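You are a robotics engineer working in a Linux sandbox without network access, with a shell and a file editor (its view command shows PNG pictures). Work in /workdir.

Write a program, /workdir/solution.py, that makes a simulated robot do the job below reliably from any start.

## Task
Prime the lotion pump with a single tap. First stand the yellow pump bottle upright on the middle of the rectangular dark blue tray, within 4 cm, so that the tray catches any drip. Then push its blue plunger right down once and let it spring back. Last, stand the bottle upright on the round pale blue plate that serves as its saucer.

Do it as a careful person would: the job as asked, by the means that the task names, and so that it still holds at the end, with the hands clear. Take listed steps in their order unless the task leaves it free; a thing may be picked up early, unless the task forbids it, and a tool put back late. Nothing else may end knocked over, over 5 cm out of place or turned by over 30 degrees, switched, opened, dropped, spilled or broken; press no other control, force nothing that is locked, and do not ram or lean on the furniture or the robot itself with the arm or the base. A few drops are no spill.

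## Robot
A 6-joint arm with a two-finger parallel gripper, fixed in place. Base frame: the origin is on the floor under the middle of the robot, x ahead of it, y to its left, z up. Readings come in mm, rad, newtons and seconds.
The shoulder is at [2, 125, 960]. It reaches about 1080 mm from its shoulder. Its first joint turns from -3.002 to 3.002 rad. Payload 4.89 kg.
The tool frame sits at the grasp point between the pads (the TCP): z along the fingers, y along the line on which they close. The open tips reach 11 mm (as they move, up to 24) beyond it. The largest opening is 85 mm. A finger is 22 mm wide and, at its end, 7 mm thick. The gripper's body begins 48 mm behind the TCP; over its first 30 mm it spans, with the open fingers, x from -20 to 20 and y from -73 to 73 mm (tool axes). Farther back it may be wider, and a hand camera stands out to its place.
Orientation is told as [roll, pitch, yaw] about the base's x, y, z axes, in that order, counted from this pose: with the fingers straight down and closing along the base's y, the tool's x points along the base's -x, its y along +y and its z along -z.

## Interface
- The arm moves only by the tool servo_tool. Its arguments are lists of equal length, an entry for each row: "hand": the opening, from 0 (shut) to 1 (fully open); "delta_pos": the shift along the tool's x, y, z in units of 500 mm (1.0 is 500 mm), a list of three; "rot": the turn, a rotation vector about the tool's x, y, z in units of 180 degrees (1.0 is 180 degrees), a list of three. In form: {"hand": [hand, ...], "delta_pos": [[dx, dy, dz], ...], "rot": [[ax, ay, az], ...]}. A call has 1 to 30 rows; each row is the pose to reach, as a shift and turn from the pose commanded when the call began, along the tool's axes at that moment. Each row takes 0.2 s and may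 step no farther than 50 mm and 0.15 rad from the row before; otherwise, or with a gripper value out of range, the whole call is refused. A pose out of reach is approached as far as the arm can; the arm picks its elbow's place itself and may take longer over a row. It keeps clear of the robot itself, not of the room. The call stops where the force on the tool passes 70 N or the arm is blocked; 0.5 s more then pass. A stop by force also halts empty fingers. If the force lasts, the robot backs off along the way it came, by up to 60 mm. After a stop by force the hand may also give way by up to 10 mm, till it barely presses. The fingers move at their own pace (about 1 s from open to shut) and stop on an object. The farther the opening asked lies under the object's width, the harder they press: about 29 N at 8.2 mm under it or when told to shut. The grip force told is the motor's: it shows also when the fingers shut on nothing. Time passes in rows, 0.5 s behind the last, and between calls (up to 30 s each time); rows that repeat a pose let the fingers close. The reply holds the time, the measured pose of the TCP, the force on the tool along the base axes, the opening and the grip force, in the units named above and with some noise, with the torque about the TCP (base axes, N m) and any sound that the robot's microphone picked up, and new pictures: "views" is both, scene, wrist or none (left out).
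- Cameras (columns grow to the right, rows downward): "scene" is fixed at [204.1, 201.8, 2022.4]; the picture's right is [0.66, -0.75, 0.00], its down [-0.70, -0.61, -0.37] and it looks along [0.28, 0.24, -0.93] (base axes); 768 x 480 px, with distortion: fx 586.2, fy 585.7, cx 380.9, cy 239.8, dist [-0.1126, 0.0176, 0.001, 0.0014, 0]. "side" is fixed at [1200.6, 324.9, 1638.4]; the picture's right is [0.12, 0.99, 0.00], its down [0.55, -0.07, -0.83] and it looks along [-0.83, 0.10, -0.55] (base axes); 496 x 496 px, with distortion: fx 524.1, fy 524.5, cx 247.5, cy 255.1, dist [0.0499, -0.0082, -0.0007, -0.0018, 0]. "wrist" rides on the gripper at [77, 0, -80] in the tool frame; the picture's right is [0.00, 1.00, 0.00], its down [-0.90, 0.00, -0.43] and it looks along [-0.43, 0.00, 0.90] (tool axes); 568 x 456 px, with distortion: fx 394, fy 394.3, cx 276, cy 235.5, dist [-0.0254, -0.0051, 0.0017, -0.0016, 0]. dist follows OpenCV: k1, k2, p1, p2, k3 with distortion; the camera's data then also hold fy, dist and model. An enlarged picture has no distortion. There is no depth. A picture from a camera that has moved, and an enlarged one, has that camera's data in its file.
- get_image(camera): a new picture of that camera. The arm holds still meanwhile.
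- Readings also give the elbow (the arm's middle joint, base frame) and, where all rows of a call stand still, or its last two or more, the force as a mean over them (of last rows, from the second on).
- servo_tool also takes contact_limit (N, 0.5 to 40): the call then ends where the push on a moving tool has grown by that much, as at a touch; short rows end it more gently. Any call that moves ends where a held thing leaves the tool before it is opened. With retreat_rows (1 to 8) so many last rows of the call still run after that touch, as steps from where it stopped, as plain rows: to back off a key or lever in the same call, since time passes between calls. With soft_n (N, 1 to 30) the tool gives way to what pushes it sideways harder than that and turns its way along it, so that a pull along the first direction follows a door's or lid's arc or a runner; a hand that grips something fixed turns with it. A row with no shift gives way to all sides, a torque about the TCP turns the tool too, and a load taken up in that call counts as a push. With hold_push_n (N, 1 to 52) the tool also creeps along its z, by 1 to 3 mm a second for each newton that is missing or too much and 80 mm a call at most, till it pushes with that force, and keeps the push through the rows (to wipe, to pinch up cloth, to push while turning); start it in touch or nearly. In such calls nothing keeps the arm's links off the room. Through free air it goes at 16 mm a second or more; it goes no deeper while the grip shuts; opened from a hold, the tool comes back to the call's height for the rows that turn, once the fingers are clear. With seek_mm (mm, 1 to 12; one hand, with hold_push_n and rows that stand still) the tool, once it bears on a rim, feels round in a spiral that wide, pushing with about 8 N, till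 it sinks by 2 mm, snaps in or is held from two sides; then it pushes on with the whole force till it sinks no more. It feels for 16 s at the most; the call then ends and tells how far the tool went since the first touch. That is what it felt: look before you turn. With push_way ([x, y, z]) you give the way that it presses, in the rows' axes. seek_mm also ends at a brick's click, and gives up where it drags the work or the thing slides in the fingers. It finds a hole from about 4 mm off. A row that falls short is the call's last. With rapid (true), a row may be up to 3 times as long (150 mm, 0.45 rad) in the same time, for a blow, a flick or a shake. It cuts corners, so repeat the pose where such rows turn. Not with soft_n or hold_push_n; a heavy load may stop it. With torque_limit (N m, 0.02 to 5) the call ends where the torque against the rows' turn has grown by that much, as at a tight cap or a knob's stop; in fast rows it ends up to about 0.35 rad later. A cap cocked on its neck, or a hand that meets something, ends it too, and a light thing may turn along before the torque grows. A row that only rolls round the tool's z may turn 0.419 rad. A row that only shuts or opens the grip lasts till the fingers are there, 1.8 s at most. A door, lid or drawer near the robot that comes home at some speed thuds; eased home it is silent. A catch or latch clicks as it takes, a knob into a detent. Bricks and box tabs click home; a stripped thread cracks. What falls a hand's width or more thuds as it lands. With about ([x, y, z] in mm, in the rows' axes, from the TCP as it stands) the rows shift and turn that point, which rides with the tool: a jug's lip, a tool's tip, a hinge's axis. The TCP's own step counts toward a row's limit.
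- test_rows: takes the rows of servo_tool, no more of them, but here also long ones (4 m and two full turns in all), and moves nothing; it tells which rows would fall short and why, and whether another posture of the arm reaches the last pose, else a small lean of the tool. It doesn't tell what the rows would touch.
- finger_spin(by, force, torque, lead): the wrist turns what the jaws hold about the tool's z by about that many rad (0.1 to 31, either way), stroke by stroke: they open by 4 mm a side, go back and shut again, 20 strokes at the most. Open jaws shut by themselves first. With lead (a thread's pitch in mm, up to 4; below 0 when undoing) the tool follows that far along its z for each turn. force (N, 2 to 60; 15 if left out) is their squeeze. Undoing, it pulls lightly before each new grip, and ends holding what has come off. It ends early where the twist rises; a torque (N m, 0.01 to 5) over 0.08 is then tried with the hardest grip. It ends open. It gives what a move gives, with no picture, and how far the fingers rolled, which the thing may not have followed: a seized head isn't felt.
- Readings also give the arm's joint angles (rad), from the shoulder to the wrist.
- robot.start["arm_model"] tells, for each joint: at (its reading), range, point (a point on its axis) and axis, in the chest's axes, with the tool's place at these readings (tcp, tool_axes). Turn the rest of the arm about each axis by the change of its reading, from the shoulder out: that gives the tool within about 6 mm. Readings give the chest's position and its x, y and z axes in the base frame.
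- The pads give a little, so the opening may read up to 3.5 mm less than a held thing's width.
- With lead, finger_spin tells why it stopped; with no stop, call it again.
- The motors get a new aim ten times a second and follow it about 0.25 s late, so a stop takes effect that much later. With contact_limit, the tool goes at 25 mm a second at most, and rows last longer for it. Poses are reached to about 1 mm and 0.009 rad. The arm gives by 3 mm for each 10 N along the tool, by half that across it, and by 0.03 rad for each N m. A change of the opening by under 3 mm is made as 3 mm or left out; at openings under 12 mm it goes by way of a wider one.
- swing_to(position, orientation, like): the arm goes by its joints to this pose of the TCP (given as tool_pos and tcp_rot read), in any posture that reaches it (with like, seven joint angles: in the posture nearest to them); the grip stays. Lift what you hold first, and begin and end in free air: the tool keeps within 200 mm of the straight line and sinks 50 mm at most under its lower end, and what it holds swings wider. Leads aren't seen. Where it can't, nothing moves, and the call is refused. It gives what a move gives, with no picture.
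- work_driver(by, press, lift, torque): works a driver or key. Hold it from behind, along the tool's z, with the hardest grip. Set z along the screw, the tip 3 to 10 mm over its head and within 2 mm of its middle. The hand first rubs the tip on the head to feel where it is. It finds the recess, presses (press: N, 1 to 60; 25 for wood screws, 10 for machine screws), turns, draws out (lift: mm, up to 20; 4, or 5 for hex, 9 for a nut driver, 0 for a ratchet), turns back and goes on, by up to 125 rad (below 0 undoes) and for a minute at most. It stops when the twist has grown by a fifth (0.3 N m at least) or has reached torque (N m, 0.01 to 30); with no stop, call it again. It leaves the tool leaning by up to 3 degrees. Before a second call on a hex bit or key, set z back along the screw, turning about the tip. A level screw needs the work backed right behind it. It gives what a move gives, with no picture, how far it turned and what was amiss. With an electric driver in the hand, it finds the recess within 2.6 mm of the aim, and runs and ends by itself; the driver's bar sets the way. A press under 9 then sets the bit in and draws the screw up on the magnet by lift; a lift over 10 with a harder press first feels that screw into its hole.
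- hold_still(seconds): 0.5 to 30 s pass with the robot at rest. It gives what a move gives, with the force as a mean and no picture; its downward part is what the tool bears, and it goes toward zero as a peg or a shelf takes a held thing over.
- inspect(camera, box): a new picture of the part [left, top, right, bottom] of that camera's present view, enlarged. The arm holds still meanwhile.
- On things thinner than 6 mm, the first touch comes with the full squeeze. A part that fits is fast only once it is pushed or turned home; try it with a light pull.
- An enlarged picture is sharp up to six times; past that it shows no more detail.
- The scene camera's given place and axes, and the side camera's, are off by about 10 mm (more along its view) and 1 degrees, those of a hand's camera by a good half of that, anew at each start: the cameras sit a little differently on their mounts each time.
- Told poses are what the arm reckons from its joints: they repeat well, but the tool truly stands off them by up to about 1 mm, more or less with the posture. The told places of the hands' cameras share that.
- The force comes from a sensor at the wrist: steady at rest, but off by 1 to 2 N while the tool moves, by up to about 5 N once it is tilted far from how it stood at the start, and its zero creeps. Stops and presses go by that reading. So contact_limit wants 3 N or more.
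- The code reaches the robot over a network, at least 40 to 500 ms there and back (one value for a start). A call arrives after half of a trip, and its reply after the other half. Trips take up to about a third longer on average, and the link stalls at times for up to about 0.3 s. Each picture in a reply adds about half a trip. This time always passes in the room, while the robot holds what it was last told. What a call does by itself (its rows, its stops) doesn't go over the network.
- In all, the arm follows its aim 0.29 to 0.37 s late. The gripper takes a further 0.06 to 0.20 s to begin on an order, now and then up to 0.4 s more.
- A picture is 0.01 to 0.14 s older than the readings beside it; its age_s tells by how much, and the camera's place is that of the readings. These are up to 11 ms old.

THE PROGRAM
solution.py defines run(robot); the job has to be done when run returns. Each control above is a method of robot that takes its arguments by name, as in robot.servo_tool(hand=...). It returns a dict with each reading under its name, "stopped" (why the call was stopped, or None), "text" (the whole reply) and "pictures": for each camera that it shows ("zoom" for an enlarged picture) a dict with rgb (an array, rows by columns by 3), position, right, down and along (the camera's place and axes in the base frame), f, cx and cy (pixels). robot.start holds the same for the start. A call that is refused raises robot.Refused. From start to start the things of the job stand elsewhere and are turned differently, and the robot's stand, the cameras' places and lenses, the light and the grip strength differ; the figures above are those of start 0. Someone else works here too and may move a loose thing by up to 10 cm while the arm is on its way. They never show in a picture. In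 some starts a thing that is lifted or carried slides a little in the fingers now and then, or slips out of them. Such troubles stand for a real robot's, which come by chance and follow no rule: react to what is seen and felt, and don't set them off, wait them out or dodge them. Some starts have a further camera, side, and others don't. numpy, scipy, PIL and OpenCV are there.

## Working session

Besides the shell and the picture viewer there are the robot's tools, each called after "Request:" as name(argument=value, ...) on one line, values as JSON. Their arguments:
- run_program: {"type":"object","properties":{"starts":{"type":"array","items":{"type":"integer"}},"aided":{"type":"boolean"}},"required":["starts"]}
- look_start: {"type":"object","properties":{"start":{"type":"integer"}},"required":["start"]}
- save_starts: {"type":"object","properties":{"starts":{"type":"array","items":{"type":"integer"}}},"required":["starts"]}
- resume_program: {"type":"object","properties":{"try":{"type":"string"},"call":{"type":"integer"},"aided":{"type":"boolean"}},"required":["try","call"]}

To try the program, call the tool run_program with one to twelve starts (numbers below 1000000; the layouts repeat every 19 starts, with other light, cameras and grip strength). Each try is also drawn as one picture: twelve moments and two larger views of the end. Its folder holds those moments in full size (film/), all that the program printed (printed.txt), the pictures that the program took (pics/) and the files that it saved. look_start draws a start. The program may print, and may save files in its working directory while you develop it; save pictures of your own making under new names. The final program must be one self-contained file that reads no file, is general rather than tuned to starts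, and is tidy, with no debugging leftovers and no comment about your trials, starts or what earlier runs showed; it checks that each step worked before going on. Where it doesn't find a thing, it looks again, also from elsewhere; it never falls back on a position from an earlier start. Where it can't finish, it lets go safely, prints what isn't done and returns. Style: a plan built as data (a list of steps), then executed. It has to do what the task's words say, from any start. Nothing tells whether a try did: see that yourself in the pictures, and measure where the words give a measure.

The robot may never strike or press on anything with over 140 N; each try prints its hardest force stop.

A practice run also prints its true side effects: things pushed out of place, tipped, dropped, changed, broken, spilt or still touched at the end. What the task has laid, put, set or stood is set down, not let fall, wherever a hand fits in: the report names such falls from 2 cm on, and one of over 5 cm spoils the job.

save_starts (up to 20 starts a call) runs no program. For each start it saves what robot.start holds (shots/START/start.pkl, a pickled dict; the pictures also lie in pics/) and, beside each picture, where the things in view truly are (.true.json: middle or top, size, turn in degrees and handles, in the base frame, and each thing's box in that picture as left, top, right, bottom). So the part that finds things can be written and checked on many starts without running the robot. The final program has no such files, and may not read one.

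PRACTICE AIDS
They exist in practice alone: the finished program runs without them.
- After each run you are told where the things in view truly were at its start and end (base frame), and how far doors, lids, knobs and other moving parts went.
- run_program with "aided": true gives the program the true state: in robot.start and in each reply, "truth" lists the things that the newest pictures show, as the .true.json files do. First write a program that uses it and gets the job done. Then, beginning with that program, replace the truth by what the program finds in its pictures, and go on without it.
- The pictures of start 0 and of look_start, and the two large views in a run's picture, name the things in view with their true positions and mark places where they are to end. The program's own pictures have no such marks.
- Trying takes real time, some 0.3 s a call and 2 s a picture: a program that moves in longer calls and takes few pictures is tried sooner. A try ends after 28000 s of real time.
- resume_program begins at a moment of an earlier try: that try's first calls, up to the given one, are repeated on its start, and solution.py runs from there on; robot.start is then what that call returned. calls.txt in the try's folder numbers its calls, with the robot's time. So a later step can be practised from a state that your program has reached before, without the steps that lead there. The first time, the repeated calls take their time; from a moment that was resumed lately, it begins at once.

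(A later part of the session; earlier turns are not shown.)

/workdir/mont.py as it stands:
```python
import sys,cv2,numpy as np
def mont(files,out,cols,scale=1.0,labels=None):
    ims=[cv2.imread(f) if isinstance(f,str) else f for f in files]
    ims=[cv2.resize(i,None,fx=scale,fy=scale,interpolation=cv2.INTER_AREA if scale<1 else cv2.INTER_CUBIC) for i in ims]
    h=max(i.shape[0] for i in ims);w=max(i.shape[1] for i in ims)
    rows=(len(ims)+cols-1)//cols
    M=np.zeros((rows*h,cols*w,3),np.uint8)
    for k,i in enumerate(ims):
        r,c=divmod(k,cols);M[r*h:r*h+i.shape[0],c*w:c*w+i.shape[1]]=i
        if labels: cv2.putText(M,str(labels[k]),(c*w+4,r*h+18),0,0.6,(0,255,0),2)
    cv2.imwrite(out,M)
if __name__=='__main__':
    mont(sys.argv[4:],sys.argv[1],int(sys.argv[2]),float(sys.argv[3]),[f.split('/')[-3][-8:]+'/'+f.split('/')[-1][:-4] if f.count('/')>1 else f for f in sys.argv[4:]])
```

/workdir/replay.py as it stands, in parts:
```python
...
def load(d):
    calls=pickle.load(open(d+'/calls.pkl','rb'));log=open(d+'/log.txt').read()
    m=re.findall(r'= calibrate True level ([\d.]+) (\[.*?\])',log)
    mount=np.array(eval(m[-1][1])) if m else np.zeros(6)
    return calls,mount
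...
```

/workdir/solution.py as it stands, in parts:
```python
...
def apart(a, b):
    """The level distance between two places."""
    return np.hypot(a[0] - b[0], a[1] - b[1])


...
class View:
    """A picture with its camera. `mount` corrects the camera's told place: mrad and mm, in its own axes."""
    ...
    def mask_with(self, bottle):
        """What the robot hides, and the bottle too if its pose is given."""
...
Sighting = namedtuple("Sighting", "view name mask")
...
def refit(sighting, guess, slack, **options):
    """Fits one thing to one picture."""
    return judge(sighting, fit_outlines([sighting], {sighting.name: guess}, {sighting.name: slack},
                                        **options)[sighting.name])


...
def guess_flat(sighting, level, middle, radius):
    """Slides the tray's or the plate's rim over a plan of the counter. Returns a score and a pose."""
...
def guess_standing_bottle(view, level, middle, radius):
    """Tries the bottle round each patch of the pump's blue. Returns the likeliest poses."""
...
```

Request:
run_program(starts=[2000,2001,2002,2003,2004,2005,2006,2007,2008,2009,2010,2011], aided=false)

```text
start 2000: the program ran to its end; ended at 91 s after 73 calls; force stops 0; side effects: none; picture: runs/016_start2000/film.png
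truly, at the start (base frame, mm): lotion pump bottle middle [472.0, 436.0, 1021.0], turned -157.0 degrees; plastic tray inside top [703.0, 280.0, 914.0], turned -135.0 degrees; lotion pump bottle pump middle [481.0, 440.0, 1153.0], slid to -0.0 (shut 0.0, open 13.0); side plate middle [389.0, 629.0, 922.0], turned -135.0 degrees
truly, at the end (base frame, mm): lotion pump bottle middle [390.0, 629.0, 1026.0], turned -117.0 degrees; plastic tray inside top [703.0, 280.0, 914.0], turned -135.0 degrees; lotion pump bottle pump middle [394.0, 638.0, 1158.0], slid to -0.0 (shut 0.0, open 13.0); side plate middle [389.0, 629.0, 922.0], turned -135.0 degrees; receipt middle [198.0, 721.0, 911.0], its own corners [[262.0, 763.0, 910.0], [189.0, 797.0, 910.0], [134.0, 679.0, 910.0], [207.0, 645.0, 910.0]], 100% lying open
truly, parts that move: lotion pump bottle pump slides from 0 (shut) to 13 (open) mm: -0 at the start, -0 to 13 on the way, -0 at the end; clothespin jaw turns from 0 (shut) to 12 (open) degrees: -0 at the start, -0 to -0 on the way, -0 at the end
Done: the pump is primed and the bottle stands on the plate.

start 2001: the program ran to its end; ended at 98 s after 73 calls; force stops 0; side effects: none; picture: runs/016_start2001/film.png
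truly, at the start (base frame, mm): lotion pump bottle middle [446.0, 431.0, 1021.0], turned 34.0 degrees; plastic tray inside top [667.0, 316.0, 914.0], turned -135.0 degrees; lotion pump bottle pump middle [438.0, 425.0, 1153.0], slid to -0.0 (shut 0.0, open 13.0); side plate middle [389.0, 639.0, 922.0], turned -136.0 degrees
truly, at the end (base frame, mm): lotion pump bottle middle [390.0, 638.0, 1026.0], turned 63.0 degrees; plastic tray inside top [667.0, 316.0, 914.0], turned -135.0 degrees; lotion pump bottle pump middle [385.0, 629.0, 1158.0], slid to -0.0 (shut 0.0, open 13.0); side plate middle [389.0, 639.0, 922.0], turned -136.0 degrees; lid middle [672.0, 757.0, 1054.0], turned -127.0 degrees; ballpoint pen middle [596.0, 424.0, 914.0], turned -16.0 degrees
truly, parts that move: lotion pump bottle pump slides from 0 (shut) to 13 (open) mm: -0 at the start, -0 to 13 on the way, -0 at the end; clothespin jaw turns from 0 (shut) to 12 (open) degrees: -0 at the start, -0 to -0 on the way, -0 at the end
Done: the pump is primed and the bottle stands on the plate.

start 2002: the program ran to its end; ended at 94 s after 73 calls; force stops 0; side effects: none; picture: runs/016_start2002/film.png
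truly, at the start (base frame, mm): lotion pump bottle middle [548.0, 472.0, 1021.0], turned -109.0 degrees; plastic tray inside top [738.0, 316.0, 914.0], turned -135.0 degrees; lotion pump bottle pump middle [551.0, 481.0, 1153.0], slid to -0.0 (shut 0.0, open 13.0); side plate middle [450.0, 663.0, 922.0], turned -133.0 degrees
truly, at the end (base frame, mm): lotion pump bottle middle [449.0, 663.0, 1026.0], turned -120.0 degrees; plastic tray inside top [738.0, 316.0, 914.0], turned -135.0 degrees; lotion pump bottle pump middle [454.0, 672.0, 1158.0], slid to -0.0 (shut 0.0, open 13.0); side plate middle [450.0, 663.0, 922.0], turned -133.0 degrees; receipt middle [233.0, 757.0, 911.0], its own corners [[297.0, 799.0, 910.0], [224.0, 832.0, 910.0], [169.0, 715.0, 910.0], [242.0, 681.0, 910.0]], 100% lying open; lid middle [742.0, 757.0, 1054.0], turned -127.0 degrees
truly, parts that move: lotion pump bottle pump slides from 0 (shut) to 13 (open) mm: -0 at the start, -0 to 13 on the way, -0 at the end
Done: the pump is primed and the bottle stands on the plate.

start 2003: the program ran to its end; ended at 98 s after 73 calls; force stops 0; side effects: none; picture: runs/016_start2003/film.png
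truly, at the start (base frame, mm): lotion pump bottle middle [402.0, 441.0, 1021.0], turned 168.0 degrees; plastic tray inside top [632.0, 280.0, 914.0], turned -135.0 degrees; lotion pump bottle pump middle [412.0, 439.0, 1153.0], slid to -0.0 (shut 0.0, open 13.0); side plate middle [347.0, 650.0, 922.0], turned 46.0 degrees
truly, at the end (base frame, mm): lotion pump bottle middle [345.0, 650.0, 1026.0], turned -113.0 degrees; plastic tray inside top [632.0, 280.0, 913.0], turned -135.0 degrees; lotion pump bottle pump middle [349.0, 659.0, 1158.0], slid to -0.0 (shut 0.0, open 13.0); side plate middle [347.0, 650.0, 922.0], turned 46.0 degrees; receipt middle [127.0, 721.0, 911.0], its own corners [[191.0, 763.0, 910.0], [118.0, 797.0, 910.0], [63.0, 679.0, 910.0], [136.0, 645.0, 910.0]], 100% lying open; lid middle [636.0, 721.0, 1054.0], turned -127.0 degrees; ballpoint pen middle [246.0, 815.0, 914.0], turned -55.0 degrees
truly, parts that move: lotion pump bottle pump slides from 0 (shut) to 13 (open) mm: -0 at the start, -0 to 13 on the way, -0 at the end; clothespin jaw turns from 0 (shut) to 12 (open) degrees: -0 at the start, -0 to -0 on the way, -0 at the end
Done: the pump is primed and the bottle stands on the plate.

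start 2004: the program ran to its end; ended at 107 s after 83 calls; force stops 0; side effects: none; picture: runs/016_start2004/film.png
truly, at the start (base frame, mm): lotion pump bottle middle [509.0, 446.0, 1021.0], turned -39.0 degrees; plastic tray inside top [703.0, 280.0, 914.0], turned -135.0 degrees; lotion pump bottle pump middle [501.0, 452.0, 1153.0], slid to -0.0 (shut 0.0, open 13.0); side plate middle [411.0, 617.0, 922.0], turned 139.0 degrees
truly, at the end (base frame, mm): lotion pump bottle middle [410.0, 615.0, 1026.0], turned 68.0 degrees; plastic tray inside top [703.0, 280.0, 913.0], turned -135.0 degrees; lotion pump bottle pump middle [406.0, 606.0, 1158.0], slid to -0.0 (shut 0.0, open 13.0); side plate middle [411.0, 617.0, 922.0], turned 139.0 degrees; receipt middle [198.0, 721.0, 911.0], its own corners [[262.0, 763.0, 910.0], [189.0, 797.0, 910.0], [134.0, 679.0, 910.0], [207.0, 645.0, 910.0]], 100% lying open
truly, parts that move: lotion pump bottle pump slides from 0 (shut) to 13 (open) mm: -0 at the start, -0 to 13 on the way, -0 at the end
The bottle has slipped.
Done: the pump is primed and the bottle stands on the plate.

start 2005: the program ran to its end; ended at 109 s after 73 calls; force stops 0; side effects: none; picture: runs/016_start2005/film.png
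truly, at the start (base frame, mm): lotion pump bottle middle [443.0, 525.0, 1021.0], turned -130.0 degrees; plastic tray inside top [667.0, 316.0, 914.0], turned -135.0 degrees; lotion pump bottle pump middle [450.0, 533.0, 1153.0], slid to -0.0 (shut 0.0, open 13.0); side plate middle [353.0, 665.0, 922.0], turned -135.0 degrees
truly, at the end (base frame, mm): lotion pump bottle middle [354.0, 664.0, 1026.0], turned -113.0 degrees; plastic tray inside top [667.0, 316.0, 914.0], turned -135.0 degrees; lotion pump bottle pump middle [358.0, 674.0, 1158.0], slid to -0.0 (shut 0.0, open 13.0); side plate middle [353.0, 665.0, 922.0], turned -135.0 degrees; receipt middle [162.0, 757.0, 911.0], its own corners [[226.0, 799.0, 910.0], [154.0, 832.0, 910.0], [99.0, 715.0, 910.0], [171.0, 681.0, 910.0]], 100% lying open
truly, parts that move: lotion pump bottle pump slides from 0 (shut) to 13 (open) mm: -0 at the start, -0 to 13 on the way, -0 at the end; clothespin jaw turns from 0 (shut) to 12 (open) degrees: -0 at the start, -0 to -0 on the way, -0 at the end
Done: the pump is primed and the bottle stands on the plate.

start 2006: the program ran to its end; ended at 133 s after 73 calls; force stops 0; side effects: none; picture: runs/016_start2006/film.png
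truly, at the start (base frame, mm): lotion pump bottle middle [402.0, 463.0, 1021.0], turned 58.0 degrees; plastic tray inside top [667.0, 316.0, 914.0], turned -135.0 degrees; lotion pump bottle pump middle [397.0, 455.0, 1153.0], slid to -0.0 (shut 0.0, open 13.0); side plate middle [364.0, 680.0, 922.0], turned 129.0 degrees
truly, at the end (base frame, mm): lotion pump bottle middle [363.0, 679.0, 1026.0], turned 66.0 degrees; plastic tray inside top [667.0, 316.0, 913.0], turned -135.0 degrees; lotion pump bottle pump middle [359.0, 670.0, 1158.0], slid to -0.0 (shut 0.0, open 13.0); side plate middle [364.0, 680.0, 922.0], turned 129.0 degrees; receipt middle [162.0, 757.0, 911.0], its own corners [[226.0, 799.0, 910.0], [154.0, 832.0, 910.0], [99.0, 715.0, 910.0], [171.0, 681.0, 910.0]], 100% lying open; ballpoint pen middle [281.0, 850.0, 914.0], turned -55.0 degrees
truly, parts that move: lotion pump bottle pump slides from 0 (shut) to 13 (open) mm: -0 at the start, -0 to 13 on the way, -0 at the end; clothespin jaw turns from 0 (shut) to 12 (open) degrees: -0 at the start, -0 to -0 on the way, -0 at the end
Done: the pump is primed and the bottle stands on the plate.

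start 2007: the program ran to its end; ended at 90 s after 72 calls; force stops 0; side effects: none; picture: runs/016_start2007/film.png
truly, at the start (base frame, mm): lotion pump bottle middle [383.0, 423.0, 1021.0], turned 148.0 degrees; plastic tray inside top [632.0, 280.0, 914.0], turned -135.0 degrees; lotion pump bottle pump middle [392.0, 418.0, 1153.0], slid to -0.0 (shut 0.0, open 13.0); side plate middle [318.0, 629.0, 922.0], turned -135.0 degrees
truly, at the end (base frame, mm): lotion pump bottle middle [317.0, 628.0, 1026.0], turned -111.0 degrees; plastic tray inside top [632.0, 280.0, 914.0], turned -135.0 degrees; lotion pump bottle pump middle [321.0, 637.0, 1158.0], slid to -0.0 (shut 0.0, open 13.0); side plate middle [318.0, 629.0, 922.0], turned -135.0 degrees; receipt middle [127.0, 721.0, 911.0], its own corners [[191.0, 763.0, 910.0], [118.0, 797.0, 910.0], [63.0, 679.0, 910.0], [136.0, 645.0, 910.0]], 100% lying open
truly, parts that move: lotion pump bottle pump slides from 0 (shut) to 13 (open) mm: -0 at the start, -0 to 13 on the way, -0 at the end
Done: the pump is primed and the bottle stands on the plate.

start 2008: the program ran to its end; ended at 101 s after 72 calls; force stops 0; side effects: none; picture: runs/016_start2008/film.png
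truly, at the start (base frame, mm): lotion pump bottle middle [451.0, 512.0, 1021.0], turned 87.0 degrees; plastic tray inside top [667.0, 316.0, 914.0], turned -135.0 degrees; lotion pump bottle pump middle [450.0, 502.0, 1153.0], slid to -0.0 (shut 0.0, open 13.0); side plate middle [342.0, 693.0, 922.0], turned 50.0 degrees
truly, at the end (base frame, mm): lotion pump bottle middle [342.0, 692.0, 1026.0], turned 68.0 degrees; plastic tray inside top [667.0, 316.0, 914.0], turned -135.0 degrees; lotion pump bottle pump middle [338.0, 682.0, 1158.0], slid to -0.0 (shut 0.0, open 13.0); side plate middle [342.0, 693.0, 922.0], turned 50.0 degrees; receipt middle [162.0, 757.0, 911.0], its own corners [[226.0, 799.0, 910.0], [154.0, 832.0, 910.0], [99.0, 715.0, 910.0], [171.0, 681.0, 910.0]], 100% lying open; ballpoint pen middle [281.0, 850.0, 914.0], turned -55.0 degrees
truly, parts that move: lotion pump bottle pump slides from 0 (shut) to 13 (open) mm: -0 at the start, -0 to 13 on the way, -0 at the end
Done: the pump is primed and the bottle stands on the plate.

start 2009: the program ran to its end; ended at 99 s after 71 calls; force stops 0; side effects: none; picture: runs/016_start2009/film.png
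truly, at the start (base frame, mm): lotion pump bottle middle [416.0, 521.0, 1021.0], turned -176.0 degrees; plastic tray inside top [632.0, 351.0, 914.0], turned -135.0 degrees; lotion pump bottle pump middle [426.0, 522.0, 1153.0], slid to -0.0 (shut 0.0, open 13.0); side plate middle [335.0, 724.0, 922.0], turned -37.0 degrees
truly, at the end (base frame, mm): lotion pump bottle middle [336.0, 724.0, 1026.0], turned -111.0 degrees; plastic tray inside top [632.0, 351.0, 914.0], turned -135.0 degrees; lotion pump bottle pump middle [339.0, 733.0, 1158.0], slid to -0.0 (shut 0.0, open 13.0); side plate middle [335.0, 724.0, 922.0], turned -37.0 degrees; receipt middle [127.0, 792.0, 911.0], its own corners [[191.0, 834.0, 910.0], [118.0, 868.0, 910.0], [63.0, 750.0, 910.0], [136.0, 716.0, 910.0]], 100% lying open; lid middle [636.0, 792.0, 1054.0], turned -127.0 degrees; ballpoint pen middle [246.0, 886.0, 914.0], turned -55.0 degrees
truly, parts that move: lotion pump bottle pump slides from 0 (shut) to 13 (open) mm: -0 at the start, -0 to 13 on the way, -0 at the end; clothespin jaw turns from 0 (shut) to 12 (open) degrees: -0 at the start, -0 to -0 on the way, -0 at the end; clothespin jaw turns from 0 (shut) to 12 (open) degrees: -0 at the start, -0 to -0 on the way, -0 at the end; clothespin jaw turns from 0 (shut) to 12 (open) degrees: -0 at the start, -0 to -0 on the way, -0 at the end; clothespin jaw turns from 0 (shut) to 12 (open) degrees: -0 at the start, -0 to -0 on the way, -0 at the end; clothespin jaw turns from 0 (shut) to 12 (open) degrees: -0 at the start, -0 to -0 on the way, -0 at the end
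Done: the pump is primed and the bottle stands on the plate.

start 2010: the program ran to its end; ended at 110 s after 72 calls; force stops 0; side effects: none; picture: runs/016_start2010/film.png
truly, at the start (base frame, mm): lotion pump bottle middle [390.0, 489.0, 1021.0], turned -69.0 degrees; plastic tray inside top [632.0, 351.0, 914.0], turned -135.0 degrees; lotion pump bottle pump middle [386.0, 498.0, 1153.0], slid to -0.0 (shut 0.0, open 13.0); side plate middle [324.0, 726.0, 922.0], turned -149.0 degrees
truly, at the end (base frame, mm): lotion pump bottle middle [325.0, 726.0, 1026.0], turned -109.0 degrees; plastic tray inside top [632.0, 351.0, 914.0], turned -135.0 degrees; lotion pump bottle pump middle [328.0, 735.0, 1158.0], slid to -0.0 (shut 0.0, open 13.0); side plate middle [324.0, 726.0, 922.0], turned -149.0 degrees; receipt middle [127.0, 792.0, 911.0], its own corners [[191.0, 834.0, 910.0], [118.0, 868.0, 910.0], [63.0, 750.0, 910.0], [136.0, 716.0, 910.0]], 100% lying open; ballpoint pen middle [246.0, 886.0, 914.0], turned -55.0 degrees; lid middle [636.0, 792.0, 1054.0], turned -127.0 degrees
truly, parts that move: lotion pump bottle pump slides from 0 (shut) to 13 (open) mm: -0 at the start, -0 to 13 on the way, -0 at the end
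Done: the pump is primed and the bottle stands on the plate.

start 2011: the program ran to its end; ended at 120 s after 76 calls; force stops 0; side effects: none; picture: runs/016_start2011/film.png
truly, at the start (base frame, mm): lotion pump bottle middle [476.0, 537.0, 1021.0], turned 64.0 degrees; plastic tray inside top [703.0, 351.0, 914.0], turned -135.0 degrees; lotion pump bottle pump middle [472.0, 529.0, 1153.0], slid to -0.0 (shut 0.0, open 13.0); side plate middle [389.0, 700.0, 922.0], turned -135.0 degrees
truly, at the end (base frame, mm): lotion pump bottle middle [389.0, 700.0, 1026.0], turned 65.0 degrees; plastic tray inside top [703.0, 351.0, 914.0], turned -135.0 degrees; lotion pump bottle pump middle [385.0, 691.0, 1158.0], slid to -0.0 (shut 0.0, open 13.0); side plate middle [389.0, 700.0, 922.0], turned -135.0 degrees; receipt middle [198.0, 792.0, 911.0], its own corners [[262.0, 834.0, 910.0], [189.0, 868.0, 910.0], [134.0, 750.0, 910.0], [207.0, 716.0, 910.0]], 100% lying open
truly, parts that move: lotion pump bottle pump slides from 0 (shut) to 13 (open) mm: -0 at the start, -0 to 13 on the way, -0 at the end; clothespin jaw turns from 0 (shut) to 12 (open) degrees: -0 at the start, -0 to -0 on the way, -0 at the end
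Done: the pump is primed and the bottle stands on the plate.
```

View /workdir/runs/016_start2004/film.png

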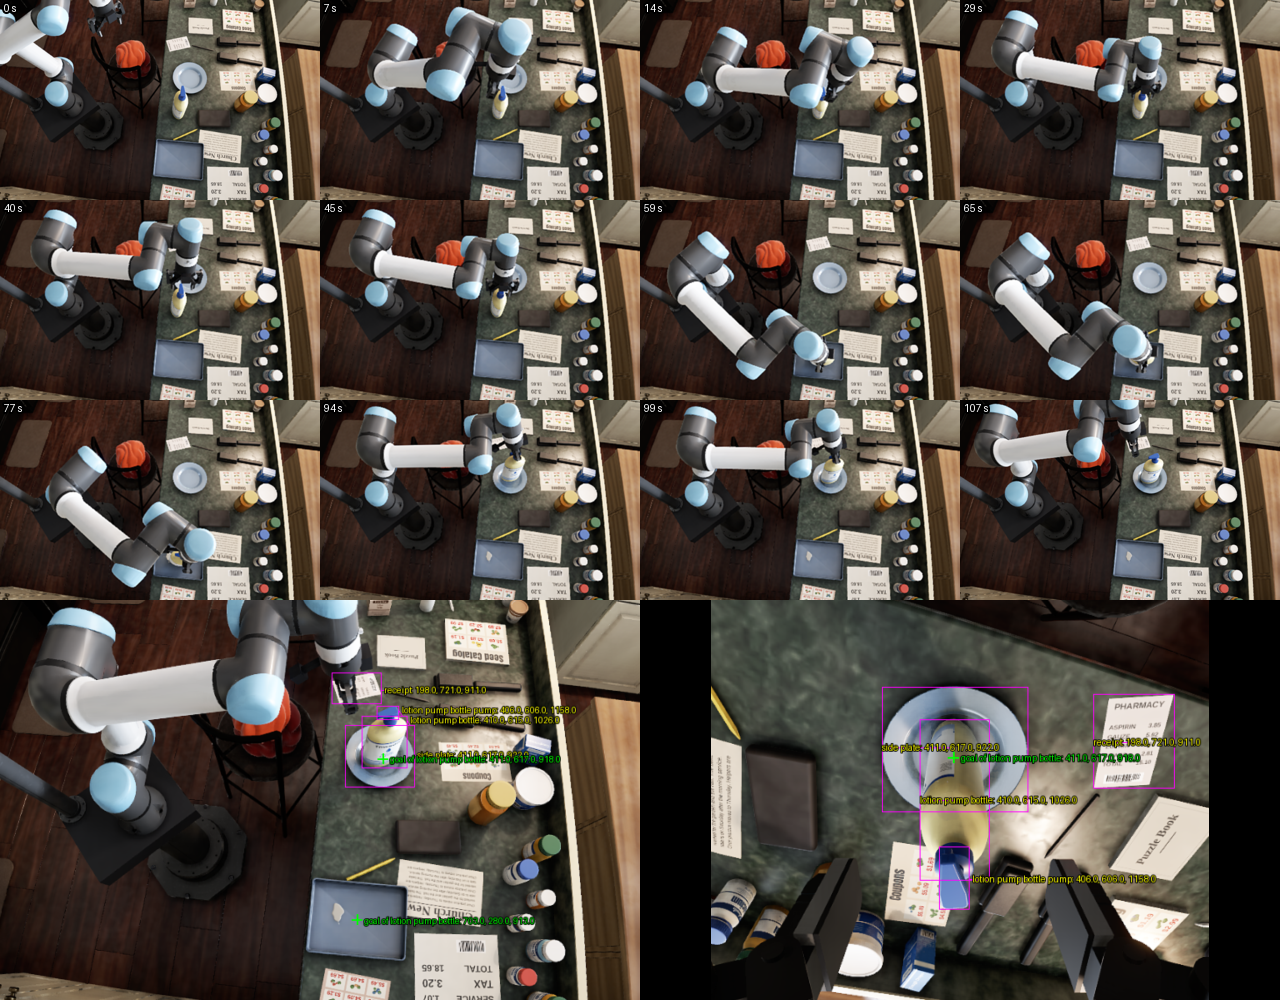

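```bash
cd /workdir && cut -c1-200 runs/016_start2004/calls.txt | sed -n 1,90p; ls runs/016_start2004/pics | head -50; cat t_diff.py
```

```text
1 1.1 s servo_tool
2 1.2 s get_image
3 1.3 s get_image
4 1.4 s get_image
5 4.2 s test_rows
6 7.2 s servo_tool
7 7.2 s get_image
8 7.7 s test_rows
9 10.7 s servo_tool
10 10.7 s get_image
11 11.2 s test_rows
12 14.3 s servo_tool
13 14.4 s get_image
14 14.8 s test_rows
15 17.9 s servo_tool
16 18.0 s get_image
17 18.9 s test_rows
18 24.0 s servo_tool
19 24.0 s get_image
20 25.3 s servo_tool
21 28.3 s servo_tool
22 28.4 s get_image
23 29.4 s servo_tool
24 31.1 s servo_tool
25 32.8 s servo_tool
26 34.5 s servo_tool
27 36.3 s servo_tool
28 38.2 s servo_tool
29 38.3 s get_image
30 38.5 s test_rows
31 39.9 s servo_tool
32 39.9 s get_image
33 41.2 s servo_tool
34 44.2 s servo_tool
35 44.2 s get_image
36 45.2 s servo_tool
37 47.0 s servo_tool
38 49.1 s servo_tool
39 49.1 s get_image
40 53.8 s servo_tool
41 53.8 s get_image
42 55.4 s servo_tool
43 56.7 s servo_tool
44 59.3 s servo_tool
45 60.8 s servo_tool
46 60.8 s get_image
47 62.6 s servo_tool
48 64.6 s servo_tool
49 64.6 s get_image
50 65.0 s test_rows
51 66.5 s servo_tool
52 66.6 s get_image
53 67.0 s test_rows
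54 68.9 s servo_tool
55 70.6 s servo_tool
56 72.2 s servo_tool
57 73.1 s servo_tool
58 74.6 s servo_tool
59 76.5 s servo_tool
60 76.6 s get_image
61 76.8 s test_rows
62 78.4 s servo_tool
63 78.5 s get_image
64 79.8 s servo_tool
65 82.7 s servo_tool
66 82.8 s get_image
67 83.8 s servo_tool
68 85.5 s servo_tool
69 87.4 s servo_tool
70 87.5 s get_image
71 94.3 s servo_tool
72 94.4 s get_image
73 95.9 s servo_tool
74 97.2 s servo_tool
75 99.5 s servo_tool
76 101.0 s servo_tool
77 101.0 s get_image
78 102.7 s servo_tool
79 104.6 s servo_tool
80 104.7 s get_image
81 105.0 s test_rows
82 106.7 s servo_tool
83 106.8 s get_image
000_scene.json
000_scene.png
000_side.json
000_side.png
000_wrist.json
000_wrist.png
002_scene.json
002_scene.png
003_side.json
003_side.png
004_wrist.json
004_wrist.png
008_wrist.json
008_wrist.png
011_wrist.json
011_wrist.png
015_wrist.json
015_wrist.png
018_wrist.json
018_wrist.png
022_wrist.json
022_wrist.png
025_wrist.json
025_wrist.png
034_wrist.json
034_wrist.png
038_wrist.json
038_wrist.png
041_wrist.json
041_wrist.png
046_wrist.json
046_wrist.png
049_wrist.json
049_wrist.png
055_wrist.json
055_wrist.png
059_wrist.json
059_wrist.png
062_wrist.json
062_wrist.png
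072_wrist.json
072_wrist.png
075_wrist.json
075_wrist.png
079_wrist.json
079_wrist.png
083_wrist.json
083_wrist.png
086_wrist.json
086_wrist.png
import cv2,glob,sys,numpy as np
from mont import mont
ims=[];lab=[]
for d in sorted(glob.glob(f'runs/{sys.argv[1]}_start*')):
    f=sorted(glob.glob(d+'/film/*.png'));a,b=cv2.imread(f[0]),cv2.imread(f[-1])
    ims.append(np.clip(cv2.absdiff(a,b).astype(int)*3+b//5,0,255).astype('u1'));lab.append(d[-3:])
mont(ims,'v/diff.png',4,0.55,lab)
```

```bash
cd /workdir && cat runs/016_start2004/pics/059_wrist.json; cat mont.py; cat > t_tray.py <<'E'
import glob,sys,json,cv2,numpy as np
import solution as S
from mont import mont
ims=[];lab=[]
for d in sorted(glob.glob(f'runs/{sys.argv[1]}_start*')):
    calls=[l.split() for l in open(d+'/calls.txt')]
    kinds=[c[3] for c in calls]
    # picture before the tap: get_image, test_rows, then four or more servo calls in a row
    k=[i for i in range(len(kinds)-6) if kinds[i]=='get_image' and kinds[i+1]=='test_rows' and kinds[i+2:i+6]==['servo_tool']*4]
    n=sum(x=='get_image' for x in kinds[:k[0]+1])
    pics=[p for p in sorted(glob.glob(d+'/pics/*.png')) if '/000_' not in p]
    p=pics[n-1]; j=json.load(open(p[:-4]+'.json')); bgr=cv2.imread(p)
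    j['rgb']=bgr[...,::-1].copy()
    v=S.View(j,np.zeros(6))
    g=S.guess_standing_bottle(v,914,v.origin,250)
    sb=S.Sighting(v,'bottle',v.hidden)
    b=max((S.refit(sb,x,np.array([30,30,6,0,0,.4])) for x in g),key=lambda f:f.support)
    st=S.Sighting(v,'tray',v.mask_with(b.pose))
    sc,t=S.guess_flat(st,b.pose[2]-4,b.pose,140)
    t=S.refit(st,t,np.array([30,30,1,0,0,.4]))
    print(d[-4:],len(k),p[-13:],'bottle',np.round(b.pose[:3]),'%.2f'%b.support,'tray',np.round(t.pose[:3]),'%.2f'%t.support,'apart %.1f mm'%S.apart(b.pose,t.pose))
    ims.append(bgr);lab.append(d[-4:])
mont(ims,'v/tray.png',4,0.6,lab)
E
python3 t_tray.py 016; python3 t_diff.py 016
```

```text
{"position": [631.5, 213.0, 1275.0], "right": [-0.6904, 0.7235, 0.0005], "down": [0.5512, 0.5256, 0.6481], "along": [0.4686, 0.4477, -0.7616], "f": 394.0, "cx": 276.0, "cy": 235.5, "fy": 394.3, "dist": [-0.0254, -0.0051, 0.0017, -0.0016, 0], "model": "radial", "age_s": 0.094}import sys,cv2,numpy as np
def mont(files,out,cols,scale=1.0,labels=None):
    ims=[cv2.imread(f) if isinstance(f,str) else f for f in files]
    ims=[cv2.resize(i,None,fx=scale,fy=scale,interpolation=cv2.INTER_AREA if scale<1 else cv2.INTER_CUBIC) for i in ims]
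    h=max(i.shape[0] for i in ims);w=max(i.shape[1] for i in ims)
    rows=(len(ims)+cols-1)//cols
    M=np.zeros((rows*h,cols*w,3),np.uint8)
    for k,i in enumerate(ims):
        r,c=divmod(k,cols);M[r*h:r*h+i.shape[0],c*w:c*w+i.shape[1]]=i
        if labels: cv2.putText(M,str(labels[k]),(c*w+4,r*h+18),0,0.6,(0,255,0),2)
    cv2.imwrite(out,M)
if __name__=='__main__':
    mont(sys.argv[4:],sys.argv[1],int(sys.argv[2]),float(sys.argv[3]),[f.split('/')[-3][-8:]+'/'+f.split('/')[-1][:-4] if f.count('/')>1 else f for f in sys.argv[4:]])
2000 1 048_wrist.png bottle [704. 274. 920.] 0.96 tray [704. 270. 914.] 0.90 apart 3.9 mm
2001 1 049_wrist.png bottle [657. 308. 930.] 0.99 tray [659. 308. 925.] 0.97 apart 1.9 mm
2002 1 048_wrist.png bottle [742. 326. 914.] 0.97 tray [743. 324. 909.] 0.99 apart 1.6 mm
2003 1 046_wrist.png bottle [627. 280. 916.] 0.94 tray [627. 277. 910.] 0.99 apart 2.5 mm
2004 1 062_wrist.png bottle [702. 282. 909.] 0.97 tray [701. 282. 903.] 0.99 apart 1.4 mm
2005 1 047_wrist.png bottle [671. 318. 916.] 0.94 tray [670. 317. 911.] 0.97 apart 0.9 mm
2006 1 050_wrist.png bottle [675. 310. 911.] 0.97 tray [676. 309. 906.] 0.99 apart 1.8 mm
2007 1 046_wrist.png bottle [632. 279. 917.] 0.97 tray [633. 278. 912.] 0.99 apart 1.0 mm
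2008 1 047_wrist.png bottle [669. 317. 912.] 0.99 tray [670. 315. 907.] 0.99 apart 1.9 mm
2009 1 047_wrist.png bottle [640. 358. 900.] 0.98 tray [640. 357. 895.] 0.99 apart 0.5 mm
2010 1 047_wrist.png bottle [634. 353. 912.] 0.96 tray [633. 353. 907.] 0.99 apart 1.0 mm
2011 1 052_wrist.png bottle [697. 351. 913.] 0.99 tray [696. 349. 907.] 0.99 apart 2.0 mm
```

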